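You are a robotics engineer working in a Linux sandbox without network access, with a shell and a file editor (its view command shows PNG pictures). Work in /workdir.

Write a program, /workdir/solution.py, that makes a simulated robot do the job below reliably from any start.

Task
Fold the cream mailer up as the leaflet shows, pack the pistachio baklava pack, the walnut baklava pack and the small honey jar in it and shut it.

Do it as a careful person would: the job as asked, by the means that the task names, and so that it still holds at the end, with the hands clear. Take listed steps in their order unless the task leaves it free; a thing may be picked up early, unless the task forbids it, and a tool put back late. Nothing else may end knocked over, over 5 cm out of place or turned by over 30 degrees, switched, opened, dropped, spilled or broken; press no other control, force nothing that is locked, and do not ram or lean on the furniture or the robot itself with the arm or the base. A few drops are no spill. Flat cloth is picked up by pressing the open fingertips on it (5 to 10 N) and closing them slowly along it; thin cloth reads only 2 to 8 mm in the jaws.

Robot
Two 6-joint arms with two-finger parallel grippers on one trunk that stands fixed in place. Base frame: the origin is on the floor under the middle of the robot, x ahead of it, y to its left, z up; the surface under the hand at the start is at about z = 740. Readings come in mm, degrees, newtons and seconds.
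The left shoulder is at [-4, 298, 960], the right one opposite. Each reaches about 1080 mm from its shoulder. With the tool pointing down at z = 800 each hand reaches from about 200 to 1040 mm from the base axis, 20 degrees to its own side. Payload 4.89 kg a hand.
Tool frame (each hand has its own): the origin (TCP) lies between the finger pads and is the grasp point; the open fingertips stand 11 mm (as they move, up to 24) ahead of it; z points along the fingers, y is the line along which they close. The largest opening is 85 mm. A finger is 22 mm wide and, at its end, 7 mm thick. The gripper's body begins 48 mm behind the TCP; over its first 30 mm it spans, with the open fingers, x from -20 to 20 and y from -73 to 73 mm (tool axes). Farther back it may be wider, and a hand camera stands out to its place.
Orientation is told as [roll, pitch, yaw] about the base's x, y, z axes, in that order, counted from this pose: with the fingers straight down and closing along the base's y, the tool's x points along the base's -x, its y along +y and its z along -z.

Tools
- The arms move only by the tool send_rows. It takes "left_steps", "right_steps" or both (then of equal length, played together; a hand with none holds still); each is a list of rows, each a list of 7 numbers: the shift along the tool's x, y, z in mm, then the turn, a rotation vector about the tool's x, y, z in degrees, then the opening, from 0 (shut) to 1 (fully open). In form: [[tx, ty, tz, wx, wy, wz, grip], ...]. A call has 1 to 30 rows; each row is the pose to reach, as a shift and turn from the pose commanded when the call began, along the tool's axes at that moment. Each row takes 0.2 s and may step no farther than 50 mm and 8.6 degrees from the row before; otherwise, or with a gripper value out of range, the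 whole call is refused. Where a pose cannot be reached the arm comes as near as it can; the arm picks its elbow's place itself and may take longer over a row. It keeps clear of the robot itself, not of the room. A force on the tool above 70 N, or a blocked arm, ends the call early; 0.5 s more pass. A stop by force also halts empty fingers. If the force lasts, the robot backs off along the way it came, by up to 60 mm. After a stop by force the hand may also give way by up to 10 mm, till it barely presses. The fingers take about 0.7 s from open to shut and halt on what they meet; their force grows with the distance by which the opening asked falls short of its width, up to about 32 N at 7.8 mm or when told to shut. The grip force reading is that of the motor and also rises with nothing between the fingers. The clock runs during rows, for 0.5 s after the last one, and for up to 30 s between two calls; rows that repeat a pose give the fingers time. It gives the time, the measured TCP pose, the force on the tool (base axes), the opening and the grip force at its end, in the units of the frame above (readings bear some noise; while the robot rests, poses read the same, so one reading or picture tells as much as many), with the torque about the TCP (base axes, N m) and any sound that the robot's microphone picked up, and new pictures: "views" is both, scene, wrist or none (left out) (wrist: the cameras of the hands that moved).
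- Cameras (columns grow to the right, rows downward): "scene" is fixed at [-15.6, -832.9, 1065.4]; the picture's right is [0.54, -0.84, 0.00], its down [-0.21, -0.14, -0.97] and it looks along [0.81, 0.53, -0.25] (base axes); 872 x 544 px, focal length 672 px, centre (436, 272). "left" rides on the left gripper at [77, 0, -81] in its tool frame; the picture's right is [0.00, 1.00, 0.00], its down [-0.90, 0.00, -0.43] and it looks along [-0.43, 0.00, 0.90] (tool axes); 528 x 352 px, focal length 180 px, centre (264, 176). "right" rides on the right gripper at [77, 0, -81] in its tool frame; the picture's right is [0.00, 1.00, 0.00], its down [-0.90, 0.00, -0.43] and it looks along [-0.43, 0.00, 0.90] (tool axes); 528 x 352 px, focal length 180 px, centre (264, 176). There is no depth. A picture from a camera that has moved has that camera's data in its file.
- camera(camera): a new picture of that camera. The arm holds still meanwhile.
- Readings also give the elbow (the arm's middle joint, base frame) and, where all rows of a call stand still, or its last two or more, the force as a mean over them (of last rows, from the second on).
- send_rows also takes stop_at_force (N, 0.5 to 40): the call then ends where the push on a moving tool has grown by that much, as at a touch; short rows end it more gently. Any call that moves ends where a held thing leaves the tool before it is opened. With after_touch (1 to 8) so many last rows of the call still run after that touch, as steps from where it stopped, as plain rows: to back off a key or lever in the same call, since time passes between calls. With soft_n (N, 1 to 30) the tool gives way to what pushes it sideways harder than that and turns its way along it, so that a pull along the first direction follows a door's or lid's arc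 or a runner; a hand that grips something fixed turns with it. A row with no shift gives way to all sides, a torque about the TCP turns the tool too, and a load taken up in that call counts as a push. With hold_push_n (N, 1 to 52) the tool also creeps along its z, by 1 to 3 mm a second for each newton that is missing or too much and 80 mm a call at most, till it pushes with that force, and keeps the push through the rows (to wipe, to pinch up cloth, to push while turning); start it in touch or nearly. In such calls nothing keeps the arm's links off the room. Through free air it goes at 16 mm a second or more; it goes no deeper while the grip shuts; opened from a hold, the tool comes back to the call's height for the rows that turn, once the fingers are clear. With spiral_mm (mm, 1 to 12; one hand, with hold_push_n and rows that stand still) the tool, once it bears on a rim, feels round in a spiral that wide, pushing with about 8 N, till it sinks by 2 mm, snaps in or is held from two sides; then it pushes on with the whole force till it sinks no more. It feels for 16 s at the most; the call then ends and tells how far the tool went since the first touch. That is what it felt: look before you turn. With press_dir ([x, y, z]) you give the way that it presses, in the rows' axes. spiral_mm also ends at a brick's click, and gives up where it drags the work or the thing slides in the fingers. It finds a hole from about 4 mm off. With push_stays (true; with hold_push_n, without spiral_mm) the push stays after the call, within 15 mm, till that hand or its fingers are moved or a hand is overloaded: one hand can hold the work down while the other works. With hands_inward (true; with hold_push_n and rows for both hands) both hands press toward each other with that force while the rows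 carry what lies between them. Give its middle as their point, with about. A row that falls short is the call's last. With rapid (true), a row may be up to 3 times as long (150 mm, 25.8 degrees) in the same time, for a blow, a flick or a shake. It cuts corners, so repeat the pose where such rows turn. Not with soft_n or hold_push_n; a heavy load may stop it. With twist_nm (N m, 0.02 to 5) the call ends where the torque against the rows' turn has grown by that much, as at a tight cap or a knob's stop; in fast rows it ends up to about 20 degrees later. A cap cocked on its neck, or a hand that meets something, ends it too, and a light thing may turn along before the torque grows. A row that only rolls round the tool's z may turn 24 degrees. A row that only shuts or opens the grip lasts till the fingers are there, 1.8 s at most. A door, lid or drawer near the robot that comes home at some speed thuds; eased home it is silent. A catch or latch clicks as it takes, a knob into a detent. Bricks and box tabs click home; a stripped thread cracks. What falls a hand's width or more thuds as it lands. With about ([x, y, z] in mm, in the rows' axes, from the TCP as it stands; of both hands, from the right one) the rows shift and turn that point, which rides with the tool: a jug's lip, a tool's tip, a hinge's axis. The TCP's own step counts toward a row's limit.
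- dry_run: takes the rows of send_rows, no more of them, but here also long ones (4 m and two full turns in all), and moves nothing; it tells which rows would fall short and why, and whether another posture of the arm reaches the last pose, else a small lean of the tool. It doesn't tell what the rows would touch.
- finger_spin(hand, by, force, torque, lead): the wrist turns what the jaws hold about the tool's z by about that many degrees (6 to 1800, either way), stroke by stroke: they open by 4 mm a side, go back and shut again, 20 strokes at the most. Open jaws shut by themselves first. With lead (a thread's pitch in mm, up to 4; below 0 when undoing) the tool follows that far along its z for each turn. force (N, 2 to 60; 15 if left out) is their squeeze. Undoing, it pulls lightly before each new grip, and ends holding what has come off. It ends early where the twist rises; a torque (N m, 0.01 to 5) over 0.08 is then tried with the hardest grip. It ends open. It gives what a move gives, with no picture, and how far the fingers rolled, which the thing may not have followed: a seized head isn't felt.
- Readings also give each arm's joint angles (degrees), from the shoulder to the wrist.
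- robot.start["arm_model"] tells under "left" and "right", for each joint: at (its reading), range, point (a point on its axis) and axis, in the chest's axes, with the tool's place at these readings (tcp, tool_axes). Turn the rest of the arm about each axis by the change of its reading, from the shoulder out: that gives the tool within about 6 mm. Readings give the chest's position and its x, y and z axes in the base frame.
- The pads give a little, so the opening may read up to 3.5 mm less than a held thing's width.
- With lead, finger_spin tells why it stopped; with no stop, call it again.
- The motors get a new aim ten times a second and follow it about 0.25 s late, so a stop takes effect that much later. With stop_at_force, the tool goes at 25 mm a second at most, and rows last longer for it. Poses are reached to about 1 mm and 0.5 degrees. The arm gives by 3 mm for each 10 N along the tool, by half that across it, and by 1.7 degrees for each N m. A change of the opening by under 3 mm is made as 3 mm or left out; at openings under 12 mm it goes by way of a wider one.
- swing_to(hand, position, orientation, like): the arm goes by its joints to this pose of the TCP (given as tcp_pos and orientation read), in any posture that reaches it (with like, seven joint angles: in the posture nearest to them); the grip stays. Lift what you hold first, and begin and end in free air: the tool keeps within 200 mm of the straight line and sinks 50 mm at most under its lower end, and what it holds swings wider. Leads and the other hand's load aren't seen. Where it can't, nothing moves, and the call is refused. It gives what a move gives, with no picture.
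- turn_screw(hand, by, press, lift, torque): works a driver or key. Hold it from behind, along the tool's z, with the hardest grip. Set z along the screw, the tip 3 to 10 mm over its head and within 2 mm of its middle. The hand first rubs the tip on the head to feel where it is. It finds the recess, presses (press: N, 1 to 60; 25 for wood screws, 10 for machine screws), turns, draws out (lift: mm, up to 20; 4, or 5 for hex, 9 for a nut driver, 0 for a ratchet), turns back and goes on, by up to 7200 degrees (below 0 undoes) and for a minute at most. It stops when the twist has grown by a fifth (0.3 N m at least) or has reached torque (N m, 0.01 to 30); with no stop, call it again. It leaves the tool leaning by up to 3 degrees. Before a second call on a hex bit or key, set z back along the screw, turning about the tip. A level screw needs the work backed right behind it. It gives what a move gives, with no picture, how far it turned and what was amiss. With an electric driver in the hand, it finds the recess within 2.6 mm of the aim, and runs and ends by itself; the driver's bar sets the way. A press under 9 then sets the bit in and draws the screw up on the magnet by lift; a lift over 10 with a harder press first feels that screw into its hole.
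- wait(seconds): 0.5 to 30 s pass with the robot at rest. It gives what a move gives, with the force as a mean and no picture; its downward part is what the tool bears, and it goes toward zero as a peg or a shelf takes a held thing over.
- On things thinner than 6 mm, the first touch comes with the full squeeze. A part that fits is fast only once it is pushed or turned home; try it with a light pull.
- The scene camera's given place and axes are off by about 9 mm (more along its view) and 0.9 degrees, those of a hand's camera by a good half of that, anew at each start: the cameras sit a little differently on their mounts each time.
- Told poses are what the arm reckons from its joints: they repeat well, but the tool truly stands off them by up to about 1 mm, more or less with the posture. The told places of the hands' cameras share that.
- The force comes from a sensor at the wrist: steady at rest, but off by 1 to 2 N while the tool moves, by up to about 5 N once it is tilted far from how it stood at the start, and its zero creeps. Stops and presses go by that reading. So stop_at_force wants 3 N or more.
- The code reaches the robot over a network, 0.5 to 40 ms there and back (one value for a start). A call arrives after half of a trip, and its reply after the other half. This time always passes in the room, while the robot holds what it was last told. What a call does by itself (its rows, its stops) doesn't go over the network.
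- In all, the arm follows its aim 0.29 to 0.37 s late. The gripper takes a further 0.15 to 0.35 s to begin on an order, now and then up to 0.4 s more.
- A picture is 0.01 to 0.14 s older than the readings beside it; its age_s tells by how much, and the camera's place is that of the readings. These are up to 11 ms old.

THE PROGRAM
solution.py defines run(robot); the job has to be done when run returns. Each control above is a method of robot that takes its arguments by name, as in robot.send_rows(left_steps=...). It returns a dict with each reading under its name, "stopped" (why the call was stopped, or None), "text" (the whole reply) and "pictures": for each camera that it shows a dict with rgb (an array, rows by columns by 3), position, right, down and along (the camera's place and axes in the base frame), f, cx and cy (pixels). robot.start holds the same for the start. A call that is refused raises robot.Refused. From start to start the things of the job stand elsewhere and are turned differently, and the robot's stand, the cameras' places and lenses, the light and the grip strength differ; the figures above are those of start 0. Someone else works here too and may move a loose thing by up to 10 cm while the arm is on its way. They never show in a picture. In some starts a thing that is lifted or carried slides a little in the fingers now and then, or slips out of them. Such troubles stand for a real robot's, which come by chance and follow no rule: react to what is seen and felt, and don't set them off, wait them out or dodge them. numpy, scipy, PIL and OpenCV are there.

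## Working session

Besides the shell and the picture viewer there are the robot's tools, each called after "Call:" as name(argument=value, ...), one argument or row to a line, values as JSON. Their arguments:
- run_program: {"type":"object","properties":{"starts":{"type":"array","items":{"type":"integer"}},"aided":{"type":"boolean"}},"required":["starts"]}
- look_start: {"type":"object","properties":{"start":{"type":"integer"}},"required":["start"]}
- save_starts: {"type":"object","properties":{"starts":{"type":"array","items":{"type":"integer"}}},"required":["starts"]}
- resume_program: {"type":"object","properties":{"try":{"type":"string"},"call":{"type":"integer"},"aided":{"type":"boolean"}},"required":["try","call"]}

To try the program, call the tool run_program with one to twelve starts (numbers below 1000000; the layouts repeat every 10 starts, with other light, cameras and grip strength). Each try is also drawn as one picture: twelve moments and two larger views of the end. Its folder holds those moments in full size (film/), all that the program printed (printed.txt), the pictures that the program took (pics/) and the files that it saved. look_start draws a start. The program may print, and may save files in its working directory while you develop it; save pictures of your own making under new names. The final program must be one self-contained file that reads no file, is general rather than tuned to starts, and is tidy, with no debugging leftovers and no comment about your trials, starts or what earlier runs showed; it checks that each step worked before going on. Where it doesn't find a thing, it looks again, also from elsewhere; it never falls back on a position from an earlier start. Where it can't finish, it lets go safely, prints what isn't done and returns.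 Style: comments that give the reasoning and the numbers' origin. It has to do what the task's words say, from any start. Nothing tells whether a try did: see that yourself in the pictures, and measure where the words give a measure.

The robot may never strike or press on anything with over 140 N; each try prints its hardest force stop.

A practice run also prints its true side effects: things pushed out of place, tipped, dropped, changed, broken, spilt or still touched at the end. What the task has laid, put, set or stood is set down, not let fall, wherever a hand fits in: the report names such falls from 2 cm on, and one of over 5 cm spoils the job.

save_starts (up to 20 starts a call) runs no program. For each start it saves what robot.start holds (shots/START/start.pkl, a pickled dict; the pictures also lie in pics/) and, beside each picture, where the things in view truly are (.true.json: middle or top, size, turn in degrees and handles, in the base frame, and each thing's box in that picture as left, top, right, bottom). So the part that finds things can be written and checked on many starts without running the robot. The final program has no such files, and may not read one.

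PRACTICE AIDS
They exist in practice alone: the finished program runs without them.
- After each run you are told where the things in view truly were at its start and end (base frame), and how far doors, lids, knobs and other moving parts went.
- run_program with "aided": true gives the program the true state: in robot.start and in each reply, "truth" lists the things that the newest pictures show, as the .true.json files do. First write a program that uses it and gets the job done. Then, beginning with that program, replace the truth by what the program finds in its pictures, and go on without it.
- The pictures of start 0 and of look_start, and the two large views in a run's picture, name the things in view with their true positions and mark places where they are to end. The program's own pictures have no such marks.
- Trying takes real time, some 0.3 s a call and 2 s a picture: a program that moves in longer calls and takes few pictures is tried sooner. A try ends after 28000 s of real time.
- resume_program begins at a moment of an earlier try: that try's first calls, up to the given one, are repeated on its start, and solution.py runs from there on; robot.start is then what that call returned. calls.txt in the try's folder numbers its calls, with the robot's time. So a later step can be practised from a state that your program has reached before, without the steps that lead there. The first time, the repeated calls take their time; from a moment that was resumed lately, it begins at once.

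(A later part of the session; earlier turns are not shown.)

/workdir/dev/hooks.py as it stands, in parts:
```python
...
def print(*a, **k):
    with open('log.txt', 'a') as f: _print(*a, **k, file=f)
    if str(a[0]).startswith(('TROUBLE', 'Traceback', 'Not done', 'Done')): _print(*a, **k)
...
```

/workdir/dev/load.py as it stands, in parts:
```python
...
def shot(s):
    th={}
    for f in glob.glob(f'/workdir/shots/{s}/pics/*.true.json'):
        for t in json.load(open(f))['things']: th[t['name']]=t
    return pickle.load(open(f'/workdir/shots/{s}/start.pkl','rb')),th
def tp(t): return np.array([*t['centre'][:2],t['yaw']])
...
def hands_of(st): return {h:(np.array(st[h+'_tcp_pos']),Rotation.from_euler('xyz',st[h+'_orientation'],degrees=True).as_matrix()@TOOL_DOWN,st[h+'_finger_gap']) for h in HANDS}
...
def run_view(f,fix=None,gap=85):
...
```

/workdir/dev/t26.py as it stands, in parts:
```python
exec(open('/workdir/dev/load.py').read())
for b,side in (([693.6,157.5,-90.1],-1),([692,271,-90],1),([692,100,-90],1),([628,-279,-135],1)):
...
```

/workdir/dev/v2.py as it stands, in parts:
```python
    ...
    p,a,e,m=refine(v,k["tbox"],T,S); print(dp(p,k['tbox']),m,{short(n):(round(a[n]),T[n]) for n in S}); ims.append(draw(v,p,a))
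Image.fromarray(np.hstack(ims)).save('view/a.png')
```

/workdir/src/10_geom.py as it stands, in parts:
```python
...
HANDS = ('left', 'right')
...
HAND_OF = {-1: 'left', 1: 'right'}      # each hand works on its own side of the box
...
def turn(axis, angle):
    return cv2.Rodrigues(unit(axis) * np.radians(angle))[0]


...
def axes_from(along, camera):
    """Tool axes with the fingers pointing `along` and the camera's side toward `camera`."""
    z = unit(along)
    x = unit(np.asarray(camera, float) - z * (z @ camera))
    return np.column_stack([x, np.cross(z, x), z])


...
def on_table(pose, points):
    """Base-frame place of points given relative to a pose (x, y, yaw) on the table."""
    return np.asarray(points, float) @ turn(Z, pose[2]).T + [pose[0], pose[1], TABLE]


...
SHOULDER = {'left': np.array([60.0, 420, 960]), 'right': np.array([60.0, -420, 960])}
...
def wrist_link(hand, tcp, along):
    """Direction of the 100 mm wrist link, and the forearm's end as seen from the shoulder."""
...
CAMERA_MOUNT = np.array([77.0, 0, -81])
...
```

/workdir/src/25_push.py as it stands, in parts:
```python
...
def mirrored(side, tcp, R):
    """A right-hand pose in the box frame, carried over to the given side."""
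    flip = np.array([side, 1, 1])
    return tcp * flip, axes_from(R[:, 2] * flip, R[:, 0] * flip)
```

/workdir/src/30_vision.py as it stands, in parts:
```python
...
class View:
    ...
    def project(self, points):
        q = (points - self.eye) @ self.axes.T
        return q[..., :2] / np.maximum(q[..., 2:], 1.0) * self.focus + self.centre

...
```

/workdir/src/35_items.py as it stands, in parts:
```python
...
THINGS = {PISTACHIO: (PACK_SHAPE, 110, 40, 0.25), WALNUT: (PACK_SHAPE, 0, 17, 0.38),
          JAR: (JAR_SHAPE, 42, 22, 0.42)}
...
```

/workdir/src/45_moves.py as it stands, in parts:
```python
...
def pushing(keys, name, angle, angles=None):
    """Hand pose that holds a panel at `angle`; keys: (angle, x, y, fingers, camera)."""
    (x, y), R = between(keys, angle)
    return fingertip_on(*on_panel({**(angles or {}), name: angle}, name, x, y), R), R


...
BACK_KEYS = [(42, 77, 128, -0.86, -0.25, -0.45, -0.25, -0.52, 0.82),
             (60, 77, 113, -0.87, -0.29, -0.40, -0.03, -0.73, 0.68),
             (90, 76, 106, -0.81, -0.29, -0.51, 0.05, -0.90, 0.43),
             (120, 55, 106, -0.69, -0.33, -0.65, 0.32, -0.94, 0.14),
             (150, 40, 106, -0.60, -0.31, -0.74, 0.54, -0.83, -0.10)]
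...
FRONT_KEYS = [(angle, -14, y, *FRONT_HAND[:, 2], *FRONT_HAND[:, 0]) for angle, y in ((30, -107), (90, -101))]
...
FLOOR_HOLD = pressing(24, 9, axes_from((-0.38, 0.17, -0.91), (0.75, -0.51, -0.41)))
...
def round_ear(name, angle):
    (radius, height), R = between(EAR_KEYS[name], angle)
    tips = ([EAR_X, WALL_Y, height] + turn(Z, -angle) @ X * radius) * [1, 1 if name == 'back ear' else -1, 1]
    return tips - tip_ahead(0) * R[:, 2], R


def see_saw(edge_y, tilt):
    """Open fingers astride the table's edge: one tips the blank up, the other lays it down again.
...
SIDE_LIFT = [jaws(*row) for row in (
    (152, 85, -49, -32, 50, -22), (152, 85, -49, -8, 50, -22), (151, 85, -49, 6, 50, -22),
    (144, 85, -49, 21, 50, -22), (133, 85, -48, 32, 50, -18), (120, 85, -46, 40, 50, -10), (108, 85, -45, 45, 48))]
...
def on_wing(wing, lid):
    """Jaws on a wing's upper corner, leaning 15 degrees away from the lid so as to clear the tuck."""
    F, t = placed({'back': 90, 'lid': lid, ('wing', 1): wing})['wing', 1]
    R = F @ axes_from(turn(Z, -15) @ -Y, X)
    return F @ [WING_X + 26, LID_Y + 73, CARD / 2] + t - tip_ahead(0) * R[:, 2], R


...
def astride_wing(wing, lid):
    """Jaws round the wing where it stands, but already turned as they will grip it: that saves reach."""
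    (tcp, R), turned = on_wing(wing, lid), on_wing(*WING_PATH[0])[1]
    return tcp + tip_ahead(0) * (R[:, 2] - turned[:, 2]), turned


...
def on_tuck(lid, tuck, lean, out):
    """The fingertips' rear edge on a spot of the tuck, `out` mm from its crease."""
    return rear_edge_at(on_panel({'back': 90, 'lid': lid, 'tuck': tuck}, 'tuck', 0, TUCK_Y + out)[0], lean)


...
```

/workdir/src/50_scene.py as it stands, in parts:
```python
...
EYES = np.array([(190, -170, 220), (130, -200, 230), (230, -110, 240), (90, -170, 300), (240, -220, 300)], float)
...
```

Call:
run_program(
  starts=[6,0,3],
  aided=true,
)

```text
start 6: the program ran to its end; ended at 552 s after 248 calls; force stops 0; side effects: none; picture: runs/048_start6/film.png
truly, at the start (base frame, mm): cream mailer middle [781.0, 328.0, 741.0], turned -118.0 degrees; pistachio baklava pack middle [862.0, 684.0, 754.0], turned 170.0 degrees; cream mailer inside top [785.0, 326.0, 743.0], turned -118.0 degrees; walnut baklava pack middle [806.0, 579.0, 754.0], turned 102.0 degrees; small honey jar middle [786.0, -65.0, 756.0], turned 94.0 degrees; cream mailer front wall middle [705.0, 369.0, 742.0], turned to 0.0 degrees (shut 90.0, open 0.0); cream mailer left front ear middle [760.0, 470.0, 742.0], turned to -0.0 degrees (shut 90.0, open 0.0); cream mailer right front ear middle [651.0, 267.0, 741.0], turned to -0.0 degrees (shut 90.0, open 0.0); cream mailer right inner wall middle [691.0, 159.0, 741.0], turned to 0.0 degrees (shut 90.0, open 0.0); cream mailer right wall top middle [707.0, 189.0, 741.0], turned to 0.0 degrees (shut 90.0, open 0.0); cream mailer left outer wall middle [840.0, 437.0, 741.0], turned to -0.0 degrees (shut 90.0, open 0.0); cream mailer right outer wall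 middle [723.0, 219.0, 741.0], turned to -0.0 degrees (shut 90.0, open 0.0); cream mailer left wall top middle [856.0, 467.0, 741.0], turned to 0.0 degrees (shut 90.0, open 0.0); cream mailer left inner wall middle [871.0, 496.0, 741.0], turned to 0.0 degrees (shut 90.0, open 0.0); cream mailer right back ear middle [802.0, 186.0, 741.0], turned to 0.0 degrees (shut 90.0, open 0.0)
truly, at the end (base frame, mm): cream mailer middle [737.0, 147.0, 741.0], turned -90.0 degrees; pistachio baklava pack middle [736.0, 100.0, 757.0], turned 179.0 degrees; cream mailer inside top [741.0, 147.0, 743.0], turned -90.0 degrees; walnut baklava pack middle [738.0, 144.0, 757.0], turned -1.0 degrees; small honey jar middle [786.0, -65.0, 756.0], turned 94.0 degrees; cream mailer right lid wing middle [800.0, 43.0, 858.0], turned to 0.0 degrees (shut 90.0, open 0.0); cream mailer right wall top middle [738.0, 57.0, 802.0], turned to 93.2 degrees (shut 90.0, open 0.0); cream mailer right outer wall middle [738.0, 54.0, 772.0], turned to 89.6 degrees (shut 90.0, open 0.0); cream mailer right inner wall middle [738.0, 61.0, 772.0], turned to 86.1 degrees (shut 90.0, open 0.0); cream mailer tuck flap middle [807.0, 148.0, 939.0], turned to -0.0 degrees (shut 90.0, open 0.0); cream mailer lid middle [800.0, 147.0, 857.0], turned to -4.6 degrees (shut 90.0, open 0.0); cream mailer front wall middle [681.0, 147.0, 772.0], turned to 90.0 degrees (shut 90.0, open 0.0); cream mailer back wall middle [794.0, 147.0, 772.0], turned to 89.4 degrees (shut 90.0, open 0.0); cream mailer left wall top middle [737.0, 237.0, 802.0], turned to 92.8 degrees (shut 90.0, open 0.0); cream mailer left lid wing middle [796.0, 252.0, 858.0], turned to 8.6 degrees (shut 90.0, open 0.0); cream mailer left outer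 wall middle [737.0, 241.0, 772.0], turned to 89.6 degrees (shut 90.0, open 0.0)
truly, parts that move: cream mailer front wall turns from 90 (shut) to 0 (open) degrees: 0 at the start, 0 to 150.9 on the way, 90 at the end; cream mailer left front ear turns from 90 (shut) to 0 (open) degrees: -0 at the start, -44.4 to 163.5 on the way, 89.5 at the end; cream mailer right front ear turns from 90 (shut) to 0 (open) degrees: -0 at the start, -44.4 to 165.4 on the way, 89.5 at the end; cream mailer right inner wall turns from 90 (shut) to 0 (open) degrees: 0 at the start, 0 to 109.7 on the way, 86.1 at the end; cream mailer right wall top turns from 90 (shut) to 0 (open) degrees: 0 at the start, 0 to 98.5 on the way, 93.2 at the end; cream mailer left outer wall turns from 90 (shut) to 0 (open) degrees: -0 at the start, -0 to 90.4 on the way, 89.6 at the end; cream mailer right outer wall turns from 90 (shut) to 0 (open) degrees: -0 at the start, -0 to 90.4 on the way, 89.6 at the end; cream mailer left wall top turns from 90 (shut) to 0 (open) degrees: 0 at the start, -0.2 to 94.6 on the way, 92.8 at the end
TROUBLE j.pack(JAR) the small honey jar cannot be picked up

start 0: the program ran to its end; ended at 201 s after 114 calls; force stops 0; side effects: gift box is still touched; picture: runs/048_start0/film.png
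truly, at the start (base frame, mm): cream mailer middle [703.0, -388.0, 741.0], turned -131.0 degrees; pistachio baklava pack middle [865.0, -105.0, 754.0], turned -60.0 degrees; cream mailer inside top [706.0, -390.0, 743.0], turned -131.0 degrees; walnut baklava pack middle [1039.0, -184.0, 754.0], turned -22.0 degrees; small honey jar middle [434.0, -520.0, 756.0], turned 113.0 degrees; cream mailer right inner wall middle [579.0, -533.0, 741.0], turned to 0.0 degrees (shut 90.0, open 0.0); cream mailer right front ear middle [563.0, -419.0, 741.0], turned to -0.0 degrees (shut 90.0, open 0.0); cream mailer right wall top middle [600.0, -508.0, 741.0], turned to 0.0 degrees (shut 90.0, open 0.0); cream mailer right outer wall middle [623.0, -482.0, 741.0], turned to -0.0 degrees (shut 90.0, open 0.0); cream mailer right back ear middle [693.0, -531.0, 741.0], turned to 0.0 degrees (shut 90.0, open 0.0); cream mailer front wall middle [638.0, -331.0, 741.0], turned to 0.0 degrees (shut 90.0, open 0.0); cream mailer left front ear middle [713.0, -245.0, 741.0], turned to -0.0 degrees (shut 90.0, open 0.0)
truly, at the end (base frame, mm): cream mailer middle [621.0, -287.0, 741.0], turned -135.0 degrees; pistachio baklava pack middle [865.0, -105.0, 754.0], turned -60.0 degrees; cream mailer inside top [624.0, -290.0, 743.0], turned -135.0 degrees; walnut baklava pack middle [658.0, -641.0, 754.0], turned -20.0 degrees; small honey jar middle [434.0, -520.0, 756.0], turned 113.0 degrees; cream mailer back wall middle [664.0, -330.0, 772.0], turned to 82.8 degrees (shut 90.0, open 0.0); cream mailer right back ear middle [587.0, -415.0, 770.0], turned to -13.9 degrees (shut 90.0, open 0.0); cream mailer right outer wall middle [533.0, -375.0, 742.0], turned to 0.0 degrees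 (shut 90.0, open 0.0); cream mailer right wall top middle [510.0, -399.0, 742.0], turned to 0.0 degrees (shut 90.0, open 0.0); cream mailer lid middle [677.0, -343.0, 855.0], turned to -8.9 degrees (shut 90.0, open 0.0); cream mailer right lid wing middle [602.0, -415.0, 856.0], turned to 8.5 degrees (shut 90.0, open 0.0); cream mailer front wall middle [560.0, -226.0, 742.0], turned to 0.1 degrees (shut 90.0, open 0.0); cream mailer right front ear middle [479.0, -308.0, 742.0], turned to 0.0 degrees (shut 90.0, open 0.0); cream mailer right inner wall middle [486.0, -423.0, 742.0], turned to -0.0 degrees (shut 90.0, open 0.0); cream mailer left back ear middle [748.0, -253.0, 770.0], turned to -13.9 degrees (shut 90.0, open 0.0); cream mailer left outer wall middle [708.0, -199.0, 742.0], turned to 0.0 degrees (shut 90.0, open 0.0)
truly, parts that move: cream mailer right inner wall turns from 90 (shut) to 0 (open) degrees: 0 at the start, 0 to 0.1 on the way, -0 at the end; cream mailer right front ear turns from 90 (shut) to 0 (open) degrees: -0 at the start, -0 to -0 on the way, 0 at the end; cream mailer right wall top turns from 90 (shut) to 0 (open) degrees: 0 at the start, 0 to 0 on the way, 0 at the end; cream mailer right outer wall turns from 90 (shut) to 0 (open) degrees: -0 at the start, -0 to 0.1 on the way, 0 at the end; cream mailer right back ear turns from 90 (shut) to 0 (open) degrees: 0 at the start, -29.4 to 0.1 on the way, -13.9 at the end; cream mailer front wall turns from 90 (shut) to 0 (open) degrees: 0 at the start, 0 to 0.1 on the way, 0.1 at the end; cream mailer left front ear turns from 90 (shut) to 0 (open) degrees: -0 at the start, -0 to -0 on the way, -0 at the end; cream mailer back wall turns from 90 (shut) to 0 (open) degrees: -0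 at the start, -1.6 to 147.4 on the way, 82.8 at the end
TROUBLE j.fold_up() the left hand does not get where it should

start 3: the program ran to its end; ended at 673 s after 306 calls; force stops 0; side effects: none; picture: runs/048_start3/film.png
truly, at the start (base frame, mm): cream mailer middle [660.0, -375.0, 741.0], turned -128.0 degrees; pistachio baklava pack middle [987.0, -53.0, 754.0], turned 8.0 degrees; cream mailer inside top [663.0, -377.0, 743.0], turned -128.0 degrees; walnut baklava pack middle [1085.0, -209.0, 754.0], turned 170.0 degrees; small honey jar middle [465.0, -541.0, 756.0], turned -106.0 degrees; cream mailer right inner wall middle [543.0, -527.0, 741.0], turned to 0.0 degrees (shut 90.0, open 0.0); cream mailer right wall top middle [564.0, -500.0, 741.0], turned to 0.0 degrees (shut 90.0, open 0.0); cream mailer right outer wall middle [584.0, -473.0, 741.0], turned to -0.0 degrees (shut 90.0, open 0.0); cream mailer right front ear middle [522.0, -414.0, 741.0], turned to -0.0 degrees (shut 90.0, open 0.0); cream mailer right back ear middle [658.0, -518.0, 741.0], turned to 0.0 degrees (shut 90.0, open 0.0); cream mailer front wall middle [591.0, -322.0, 741.0], turned to 0.0 degrees (shut 90.0, open 0.0); cream mailer right lid wing middle [733.0, -563.0, 741.0], turned to 0.0 degrees (shut 90.0, open 0.0); cream mailer back wall middle [729.0, -428.0, 741.0], turned to -0.0 degrees (shut 90.0, open 0.0); cream mailer lid middle [797.0, -480.0, 741.0], turned to -0.0 degrees (shut 90.0, open 0.0); cream mailer left front ear middle [662.0, -232.0, 741.0], turned to -0.0 degrees (shut 90.0, open 0.0); cream mailer left outer wall middle [735.0, -277.0, 741.0], turned to -0.0 degrees (shut 90.0, open 0.0)
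truly, at the end (base frame, mm): cream mailer middle [707.0, -320.0, 741.0], turned -105.0 degrees; cream mailer inside top [711.0, -321.0, 743.0], turned -105.0 degrees; small honey jar middle [689.0, -362.0, 759.0], turned 0.0 degrees; cream mailer lid middle [708.0, -320.0, 800.0], turned to 91.5 degrees (shut 90.0, open 0.0); cream mailer front wall middle [653.0, -305.0, 772.0], turned to 89.5 degrees (shut 90.0, open 0.0); cream mailer tuck flap middle [655.0, -306.0, 771.0], turned to 88.1 degrees (shut 90.0, open 0.0); cream mailer left wall top middle [731.0, -233.0, 802.0], turned to 93.0 degrees (shut 90.0, open 0.0); cream mailer left lid wing middle [730.0, -241.0, 778.0], turned to 89.0 degrees (shut 90.0, open 0.0); cream mailer left inner wall middle [730.0, -237.0, 772.0], turned to 86.3 degrees (shut 90.0, open 0.0); cream mailer left outer wall middle [732.0, -230.0, 772.0], turned to 89.6 degrees (shut 90.0, open 0.0); cream mailer right wall top middle [683.0, -407.0, 802.0], turned to 92.6 degrees (shut 90.0, open 0.0); cream mailer back wall middle [761.0, -335.0, 772.0], turned to 90.9 degrees (shut 90.0, open 0.0); cream mailer right lid wing middle [686.0, -400.0, 778.0], turned to 89.0 degrees (shut 90.0, open 0.0); cream mailer right inner wall middle [684.0, -404.0, 772.0], turned to 86.8 degrees (shut 90.0, open 0.0); cream mailer right outer wall middle [682.0, -410.0, 772.0], turned to 89.6 degrees (shut 90.0, open 0.0)
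truly, parts that move: cream mailer right inner wall turns from 90 (shut) to 0 (open) degrees: 0 at the start, 0 to 110.3 on the way, 86.8 at the end; cream mailer right wall top turns from 90 (shut) to 0 (open) degrees: 0 at the start, -0.1 to 98.3 on the way, 92.6 at the end; cream mailer right outer wall turns from 90 (shut) to 0 (open) degrees: -0 at the start, -0 to 90.4 on the way, 89.6 at the end; cream mailer right front ear turns from 90 (shut) to 0 (open) degrees: -0 at the start, -52.7 to 162.7 on the way, 89.5 at the end; cream mailer right back ear turns from 90 (shut) to 0 (open) degrees: 0 at the start, -28.7 to 160 on the way, 89.5 at the end; cream mailer front wall turns from 90 (shut) to 0 (open) degrees: 0 at the start, 0 to 153.2 on the way, 89.5 at the end; cream mailer right lid wing turns from 90 (shut) to 0 (open) degrees: 0 at the start, 0 to 93.1 on the way, 89 at the end; cream mailer back wall turns from 90 (shut) to 0 (open) degrees: -0 at the start, -1.5 to 147.2 on the way, 90.9 at the end
```

```bash
cd /workdir; tail -32 runs/048_start6/log.txt | cut -c1-150; echo; tail -12 runs/048_start0/log.txt | cut -c1-200; echo; grep -vE "^see|^   ! (stopped in row .*left the tool|heard)" runs/048_start3/log.txt | cut -c1-150 | head -50
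```

```text
see 8 l m 0.60 moved [-0.  0.  0.] err [ 0.  0. -0.]  | beL=90
see 9 l m 0.62 moved [-1.  0.  0.] err [-0.  1. -0.]  | front=84 feL=92
see 10 l m 0.62 moved [0. 1. 0.] err [ 1.  0. -0.]  | front=90 back=84
pinched 9.2 L -2.7 -1.8 3.1 R 1.1 -1.5 30.9 | [-1.  0.  0.]  feL=90 oL=90 tL=71 iL=109
   ! heard: click, click
click, click
see 11 l m 0.59 moved [-0.  2. -1.] err [ 1.  2. -1.]  | back=88 tL=94 iL=85
see 12 r m 0.64 moved [ 2. -3.  1.] err [ 1. -0. -0.]  | 
pinched 9.2 L 0.4 -3.6 30.4 R -0.3 -0.8 4.6 | [-1.  2.  0.]  iR=110 tR=70 feR=90 oR=90 beR=90
   ! heard: click, click
click, click
see 13 r m 0.61 moved [-0.  2.  1.] err [1. 0. 1.]  | iR=86 tR=93 back=89
see 14 l m 0.64 moved [ 0.  0. -1.] err [-0.  1. -1.]  | tL=93 iL=86
  pick pistachio baklava pack left 66.24560034913101 [ 0.2 -0.  -1. ]
  seen (array([863.9, 684. , 169.5]), np.float64(0.955595510515419)) [ 0.   0.7 -1.5]
  gap 44.0 17.4
   ! stopped in row 7 (left hand): the force on the tool changed by as much as was asked; the commanded pose now lies on the row's line, as far along 
  down [0.7 0.6 0.8] [ 0.1 -0.6  1.3]
see 15 l m 0.58 moved [ 7. -0.  0.] err [-0.  1. -1.]  | 
  pick walnut baklava pack left 68.49283551022613 [ 0.  0. -1.]
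  seen (array([804.3, 580.4,  99.7]), np.float64(0.938603605264128)) [-1.7  1.5  2.2]
  gap 44.0 15.8
   ! stopped in row 7 (left hand): the force on the tool changed by as much as was asked; the commanded pose now lies on the row's line, as far along 
  down [0.1 0.1 0.5] [-0.6  0.   1.3]
see 16 l m 0.54 moved [3. 0. 0.] err [-0.  1. -1.]  | 
  pick small honey jar left 37.87885256533781 [ 0.2 -0.  -1. ]
  pick small honey jar left 38.60086523645773 [ 0.2 -0.  -1. ]
  pick small honey jar left 38.13534092520411 [ 0.2 -0.  -1. ]
  pick small honey jar left 39.112236214554905 [ 0.2 -0.  -1. ]
  pick small honey jar left 38.23554738065379 [ 0.2 -0.  -1. ]
  pick small honey jar left 38.492474896243 [ 0.2 -0.  -1. ]
TROUBLE j.pack(JAR) the small honey jar cannot be picked up

   ! the left forearm leant on something, up to 9 N
   ! the left forearm leant on something, up to 11 N / stopped in row 3 (right hand): the held thing left the tool; the commanded pose is now the measured one
   ! the left forearm leant on something, up to 9 N
   ! the left forearm leant on something, up to 13 N
see 1 r m 0.67 moved [ 1. -1. -0.] err [-0.  0. -1.]  | beR=-14 back=83
edge [2.6 1.3]
   ! the left forearm leant on something, up to 9 N
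   ! the left forearm leant on something, up to 9 N
   ! the left forearm leant on something, up to 9 N
   ! the left forearm leant on something, up to 31 N / stopped in row 2 (left hand): the arm was blocked (forearm on something outside); the commanded pose is now the measured one
   ! the left forearm leant on something, up to 49 N / stopped in row 3 (left hand): the arm was blocked (forearm on something outside); the commanded pose is now the measured one
TROUBLE j.fold_up() the left hand does not get where it should

place (array([ 626. , -284.2, -135.1]), 1) (23.263670610466647, np.float64(17.199538891687748))
place (array([ 699.2, -329.2, -105.1]), 1) (27.114852101267275, 40)
ready? pistachio baklava pack -16.155266720858577
  to [ 639.6 -637.7  -20.6] [240. 260.   0.]
  pick pistachio baklava pack right 42.134081744555566 [ 0.6  0.1 -0.8]
  seen (array([990.4, -54. ,   7.5]), np.float64(0.9687638406489661)) [ 2.5  0.3 -4.5]
  gap 43.9 23.2
   ! stopped in row 7 (right hand): the force on the tool changed by as much as was asked; the commanded pose now lies on the row's line, as far along
  down [-0.4  0.   0.5] [ 0.4 -0.2  0. ]
ready? pistachio baklava pack 69.74427649004816
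ready? walnut baklava pack -15.977968641546948
  to [ 498.1 -665.8  -29.3] [360. 180.   0.]
  pick walnut baklava pack right -15.977968641546948 [ 0.6 -0.1 -0.8]
  draw walnut baklava pack right [-65.   37.5   0. ] 32.75 18.0
  pick walnut baklava pack right 35.68961280469131 [ 0.6 -0.1 -0.8]
  seen (array([1022.7, -172.2,  170.2]), np.float64(0.9638183393370116)) [1.5 0.9 0. ]
  gap 43.9 23.0
   ! stopped in row 7 (right hand): the force on the tool changed by as much as was asked; the commanded pose now lies on the row's line, as far along
  down [-0.   0.2  1.5] [0.3 0.  0.8]
ready? walnut baklava pack 69.69079916473497
ready? small honey jar 68.34410620915922
edge [ -70.  -109.7]
edge [-1.1  1.9]
held L -4.0 0.6 25.9 R 2.5 0.9 -1.2 | [ 0. -4.  1.] 10 back=21 wR=21 lid=5
  peak L -4.3 -3.9 28.5 R 7.8 6.0 17.3 | [ 1. -6. -1.]  beR=-29 back=147 wR=8 lid=-21 beL=-29
edge [ 6.8 10.4]
edge [ 0.4 -0.3]
  peak L -0.8 -7.3 8.2 R 2.5 2.0 29.9 | [ 1.  3. -1.]  feR=-53 front=153 back=84 feL=-53
pinched 9.1 L 1.9 -1.7 31.6 R 3.1 -1.3 6.6 | [0. 0. 0.]  feR=90 iR=110 tR=70 oR=90
click, click
pinched 9.1 L -1.0 -2.9 5.4 R 1.9 -1.7 31.6 | [0. 1. 0.]  feL=90 oL=90 tL=70 iL=110
click, click
  pick pistachio baklava pack right 69.76374200726805 [ 0.  0. -1.]
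  seen (array([ 638.1, -637.5,  159. ]), np.float64(0.9557350627422387)) [-3.1  1.2  0.3]
  gap 43.9 23.8
   ! stopped in row 7 (right hand): the force on the tool changed by as much as was asked; the commanded pose now lies on the row's line, as far along
  down [0.2 0.4 0.4] [0.3 0.4 0.3]
  pick walnut baklava pack right 69.69079916473497 [ 0.  0. -1.]
  seen (array([ 496.9, -665.3,  150.7]), np.float64(0.9460068803327438)) [-1.5  0.8  0. ]
  gap 43.9 23.6
   ! stopped in row 7 (right hand): the force on the tool changed by as much as was asked; the commanded pose now lies on the row's line, as far along
  down [ 0.2 -0.3  0.5] [-0.4 -0.1 -0.2]
  pick small honey jar right 68.34367999772134 [ 0.  0. -1.]
  seen (array([ 465.2, -541.1,    0. ]), 0.8156061624911248) [-1.  -0.7  0. ]
  gap 41.5 14.3
   ! stopped in row 7 (right hand): the force on the tool changed by as much as was asked; the commanded pose now lies on the row's line, as far along
  down [-0.2  0.4 -0.3] [-0.4  0.2 -0.1]
gripped 5.5 3.1 L 1.6 -1.4 0.1 R -2.1 -0.1 -0.7 | [ 0. -2.  0.] 1 back=91 wR=24 lid=10 wL=19
wings L -4.6 0.7 3.1 R 2.3 1.8 1.5 | [-1. -3.  0.]  wR=93 lid=50 wL=94
lowered L -1.2 -1.8 -0.1 R 0.2 -1.6 6.8 | [-1. -4.  0.]  wR=89 lid=88 wL=89
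```

```bash
cd /workdir; sed -n 10,24p runs/048_start0/log.txt | cut -c1-200; grep -l "leant" runs/*/log.txt runs/*/printed.txt; grep -h -o '"name": "[^"]*"' shots/*/pics/*.true.json | sort | uniq -c | grep -v "cream mailer"
```

```text
  down [1.1 0.3 0.1] [-0.1 -0.1  1.1]
ready? walnut baklava pack 69.74938037566656
ready? small honey jar 68.34773340178887
edge [-117.4 -139.9]
   ! stopped in row 3 (right hand): the held thing left the tool; the commanded pose is now the measured one
edge [-6.6  4.6]
edge [2.1 4.3]
edge [2.7 3.9]
held L -3.9 -0.1 24.6 R -0.6 1.7 0.6 | [ 1. -5.  1.] 9 back=23 wR=21 lid=5
  peak L -4.5 -2.9 27.9 R 5.6 5.7 18.7 | [ 1. -5.  0.]  beR=-29 back=147 wR=8 beL=-29 lid=-23
   ! stopped in row 5 (left hand): the held thing left the tool; the commanded pose is now the measured one
see 0 r m 0.66 moved [-0. -8.  0.] err [-1.  1. -1.]  | back=84 beL=-14 lid=-9
edge [11.3 12. ]
   ! the left forearm leant on something, up to 9 N
   ! the left forearm leant on something, up to 11 N
runs/047_start6/log.txt
runs/048_start0/log.txt
runs/009_start5/printed.txt
     60 "name": "pistachio baklava pack"
     60 "name": "small honey jar"
     60 "name": "walnut baklava pack"
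```

View /workdir/runs/048_start0/film.png

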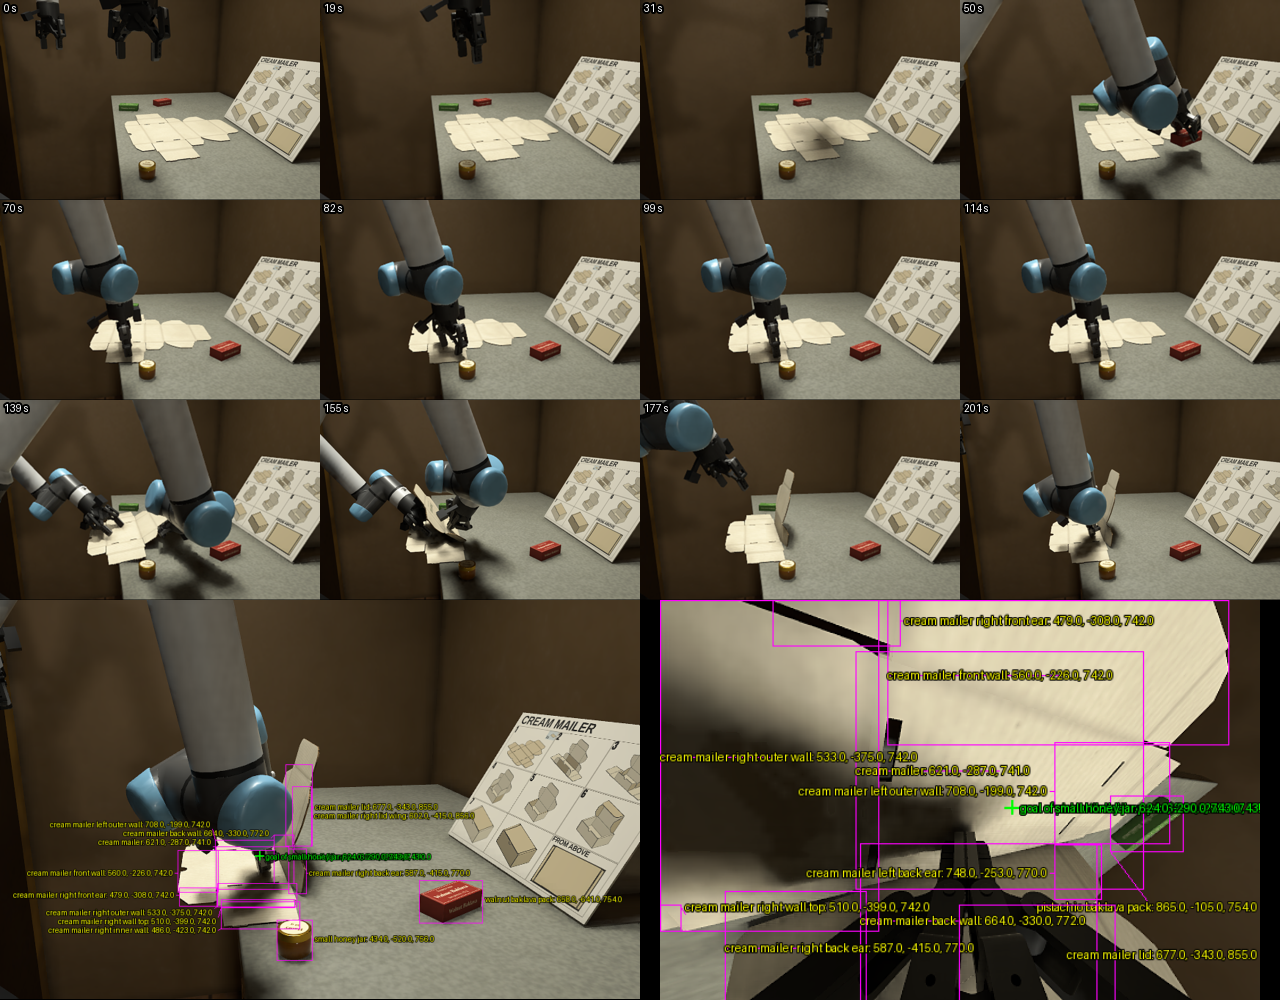

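```bash
cd /workdir; cat > dev/t27.py <<'E'
exec(open('/workdir/dev/load.py').read())
ims=[]
for f in sys.argv[1:]:
    v=run_view(f); im=(255*(v.rgb/255)**0.45).astype(np.uint8); im=cv2.resize(im,None,fx=1.5,fy=1.5)
    if 'scene' in f: im=cv2.resize(im,(792,528))
    print(f,v.eye,v.axes[2])
    for x in range(200,1101,100):
        for y in range(-100,801,100):
            p=np.array([x,y,0.])
            if (p-v.eye)@v.axes[2]>50:
                q=(v.project(p)*(1.5 if 'scene' not in f else np.array([792/872,528/544]))).astype(int); cv2.circle(im,tuple(q.tolist()),2,(0,255,0) if (x,y)!=(500,400) else (255,0,0),-1)
                if x%300==200 and y%300==100: cv2.putText(im,'%d,%d'%(x/100,y/100),tuple(q.tolist()),0,.4,(255,255,0))
    ims.append(im)
Image.fromarray(np.hstack(ims)).save('view/a.png')
E
ls runs/048_start0/pics | grep png | head -8; python3 dev/t27.py start0/pics/000_left.png $(ls runs/048_start0/pics/*left.png | sed -n 3p)
```

```text
000_left.png
000_right.png
000_scene.png
004_left.png
006_left.png
009_left.png
011_left.png
015_right.png
start0/pics/000_left.png [ 485.3    6.4 1118.5] [ 0.4 -0.  -0.9]
runs/048_start0/pics/006_left.png [ 575.1 -235.7 1051.8] [ 0.5 -0.5 -0.6]
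```

View /workdir/view/a.png

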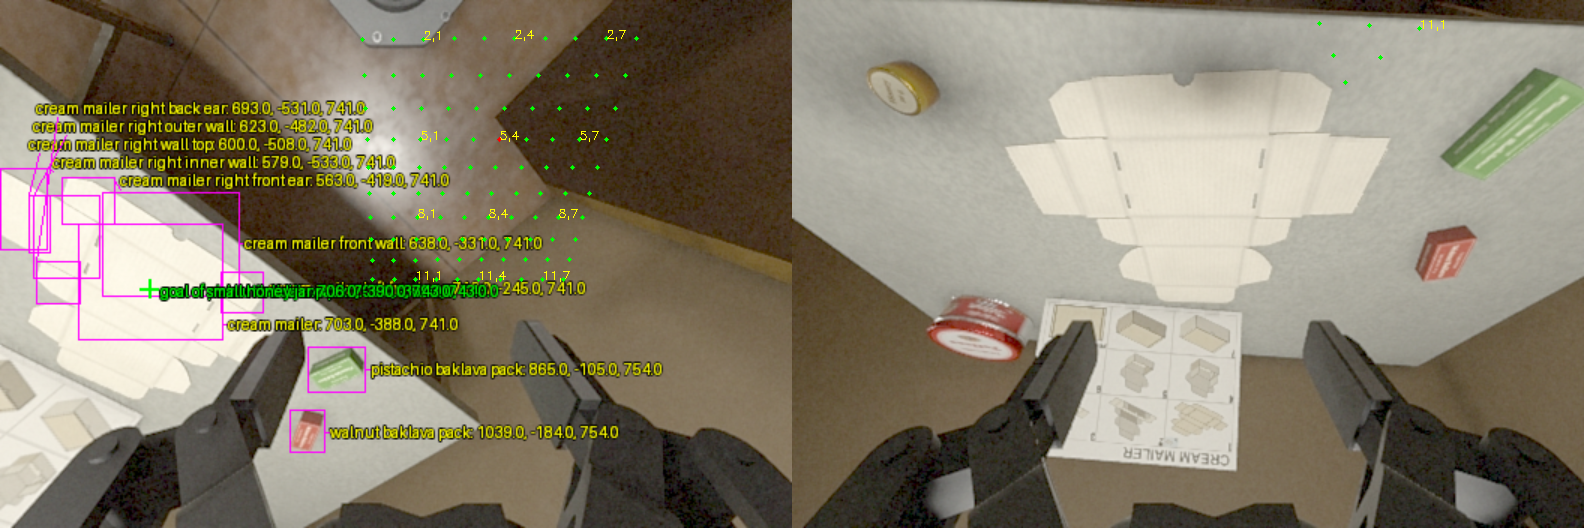

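```bash
cd /workdir; cat > dev/t28.py <<'E'
exec(open('/workdir/dev/load.py').read())
def sw(hand,tcp,R):
    e=wrist_link(hand,tcp,R[:,2])[1]; return round(np.degrees(np.arctan2(e[1],e[0]))*np.sign(SHOULDER[hand][1]))
def eye(e): R=axes_from([20,10,35]-e,-Z)@turn(Y,18); return e-R@CAMERA_MOUNT,R
for s in list(range(10))+[10,13,16]:
    st,th=shot(s); H=hands_of(st); b=np.array([628,-279,-135.]) if th['cream mailer']['centre'][1]<0 else np.array([692,160,-90.])
    print(s,'start',[sw(h,*H[h][:2]) for h in HANDS],[H[h][0].round().tolist() for h in HANDS],'things',[(np.round(th[n]['centre'][:2]).tolist()) for n in THINGS],np.round(tp(th['cream mailer'])))
for b,b2,side in (([628,-279,-135.],[700,-325,-105.],1),([692,160,-90.],[737,160,-90.],-1),([692,271,-90.],[737,231,-90.],-1)):
  for s in (-1,1):
    P={'eye%d'%i:eye(e) for i,e in enumerate(EYES)}; P.update(hold=FLOOR_HOLD,ear=round_ear('back ear',-50),ear2=round_ear('back ear',30),fear=round_ear('front ear',-62),lift=SIDE_LIFT[0],lift4=SIDE_LIFT[4],saw=see_saw(-32,36),front=pushing(FRONT_KEYS,'front',0),back=pushing(BACK_KEYS,'back',42))
    Q={'eye0':eye(EYES[0]),'wing':astride_wing(5,-10),'wing1':on_wing(70,12),'wing2':on_wing(93,52),'tuck':on_tuck(42,36,25,28)}
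    f=lambda b,p:sw(HAND_OF[s],*[on_table(b,mirrored(s,*p[:2])[0]),turn(Z,b[2])@mirrored(s,*p[:2])[1]])
    print(b[1],HAND_OF[s],' '.join('%s %d'%(n,f(b,p)) for n,p in P.items()),'|',' '.join('%s %d'%(n,f(b2,p)) for n,p in Q.items()))
E
python3 dev/t28.py
```

```text
0 start [-28, 35] [[560.0, 7.0, 1036.0], [417.0, -505.0, 1033.0]] things [[865.0, -105.0], [1039.0, -184.0], [434.0, -520.0]] [ 703. -388. -131.]
1 start [-30, 24] [[603.0, -47.0, 991.0], [424.0, -435.0, 1052.0]] things [[940.0, -162.0], [988.0, -287.0], [407.0, -549.0]] [ 747. -359. -119.]
2 start [39, -27] [[503.0, 608.0, 998.0], [560.0, -12.0, 984.0]] things [[742.0, 548.0], [858.0, 596.0], [963.0, -67.0]] [ 796.  337. -107.]
3 start [-25, 30] [[559.0, 35.0, 1040.0], [490.0, -513.0, 1013.0]] things [[987.0, -53.0], [1085.0, -209.0], [465.0, -541.0]] [ 660. -375. -128.]
4 start [-26, 22] [[560.0, 28.0, 1062.0], [523.0, -460.0, 1004.0]] things [[946.0, -121.0], [1064.0, -195.0], [574.0, -590.0]] [ 747. -294. -159.]
5 start [-32, 30] [[558.0, -54.0, 1053.0], [455.0, -495.0, 973.0]] things [[904.0, -58.0], [941.0, -171.0], [526.0, -590.0]] [ 705. -354. -163.]
6 start [26, -31] [[538.0, 502.0, 985.0], [559.0, 40.0, 1061.0]] things [[862.0, 684.0], [806.0, 579.0], [786.0, -65.0]] [ 781.  328. -118.]
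7 start [31, -25] [[401.0, 470.0, 1018.0], [559.0, -44.0, 1071.0]] things [[735.0, 582.0], [901.0, 619.0], [741.0, -57.0]] [787. 249. -83.]
8 start [-29, 18] [[561.0, -17.0, 1076.0], [468.0, -413.0, 1078.0]] things [[934.0, -87.0], [978.0, -278.0], [618.0, -639.0]] [ 699. -322. -126.]
9 start [30, -25] [[403.0, 466.0, 1005.0], [559.0, -45.0, 1028.0]] things [[931.0, 489.0], [735.0, 563.0], [735.0, 10.0]] [746. 281. -82.]
10 start [-29, 25] [[561.0, -10.0, 1049.0], [426.0, -442.0, 1000.0]] things [[865.0, -105.0], [1039.0, -184.0], [434.0, -520.0]] [ 703. -388. -131.]
13 start [-28, 34] [[561.0, -3.0, 1033.0], [392.0, -485.0, 982.0]] things [[987.0, -53.0], [1085.0, -209.0], [465.0, -541.0]] [ 660. -375. -128.]
16 start [35, -35] [[408.0, 502.0, 1053.0], [472.0, 36.0, 1000.0]] things [[862.0, 684.0], [806.0, 579.0], [786.0, -65.0]] [ 781.  328. -118.]
-279 left eye0 -25 eye1 -30 eye2 -24 eye3 -36 eye4 -20 hold -35 ear -25 ear2 -24 fear -31 lift -31 lift4 -31 saw -32 front -42 back -27 | eye0 -33 wing -32 wing1 -38 wing2 -45 tuck -41
-279 right eye0 1 eye1 -11 eye2 16 eye3 -7 eye4 2 hold 6 ear 27 ear2 23 fear 0 lift -16 lift4 -17 saw -20 front -31 back 38 | eye0 28 wing 20 wing1 14 wing2 7 tuck 10
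160 left eye0 11 eye1 2 eye2 14 eye3 -5 eye4 19 hold -1 ear 14 ear2 14 fear 2 lift -1 lift4 -2 saw -3 front -22 back 13 | eye0 10 wing 4 wing1 -1 wing2 -7 tuck -5
160 right eye0 -27 eye1 -34 eye2 -20 eye3 -35 eye4 -24 hold -28 ear -16 ear2 -18 fear -30 lift -37 lift4 -38 saw -40 front -50 back -10 | eye0 -25 wing -22 wing1 -29 wing2 -39 tuck -33
271 left eye0 26 eye1 18 eye2 26 eye3 8 eye4 34 hold 10 ear 24 ear2 25 fear 15 lift 16 lift4 15 saw 14 front -5 back 20 | eye0 19 wing 10 wing1 6 wing2 3 tuck 3
271 right eye0 -36 eye1 -42 eye2 -30 eye3 -42 eye4 -35 hold -35 ear -24 ear2 -26 fear -37 lift -45 lift4 -45 saw -47 front -55 back -17 | eye0 -30 wing -27 wing1 -33 wing2 -43 tuck -38
```

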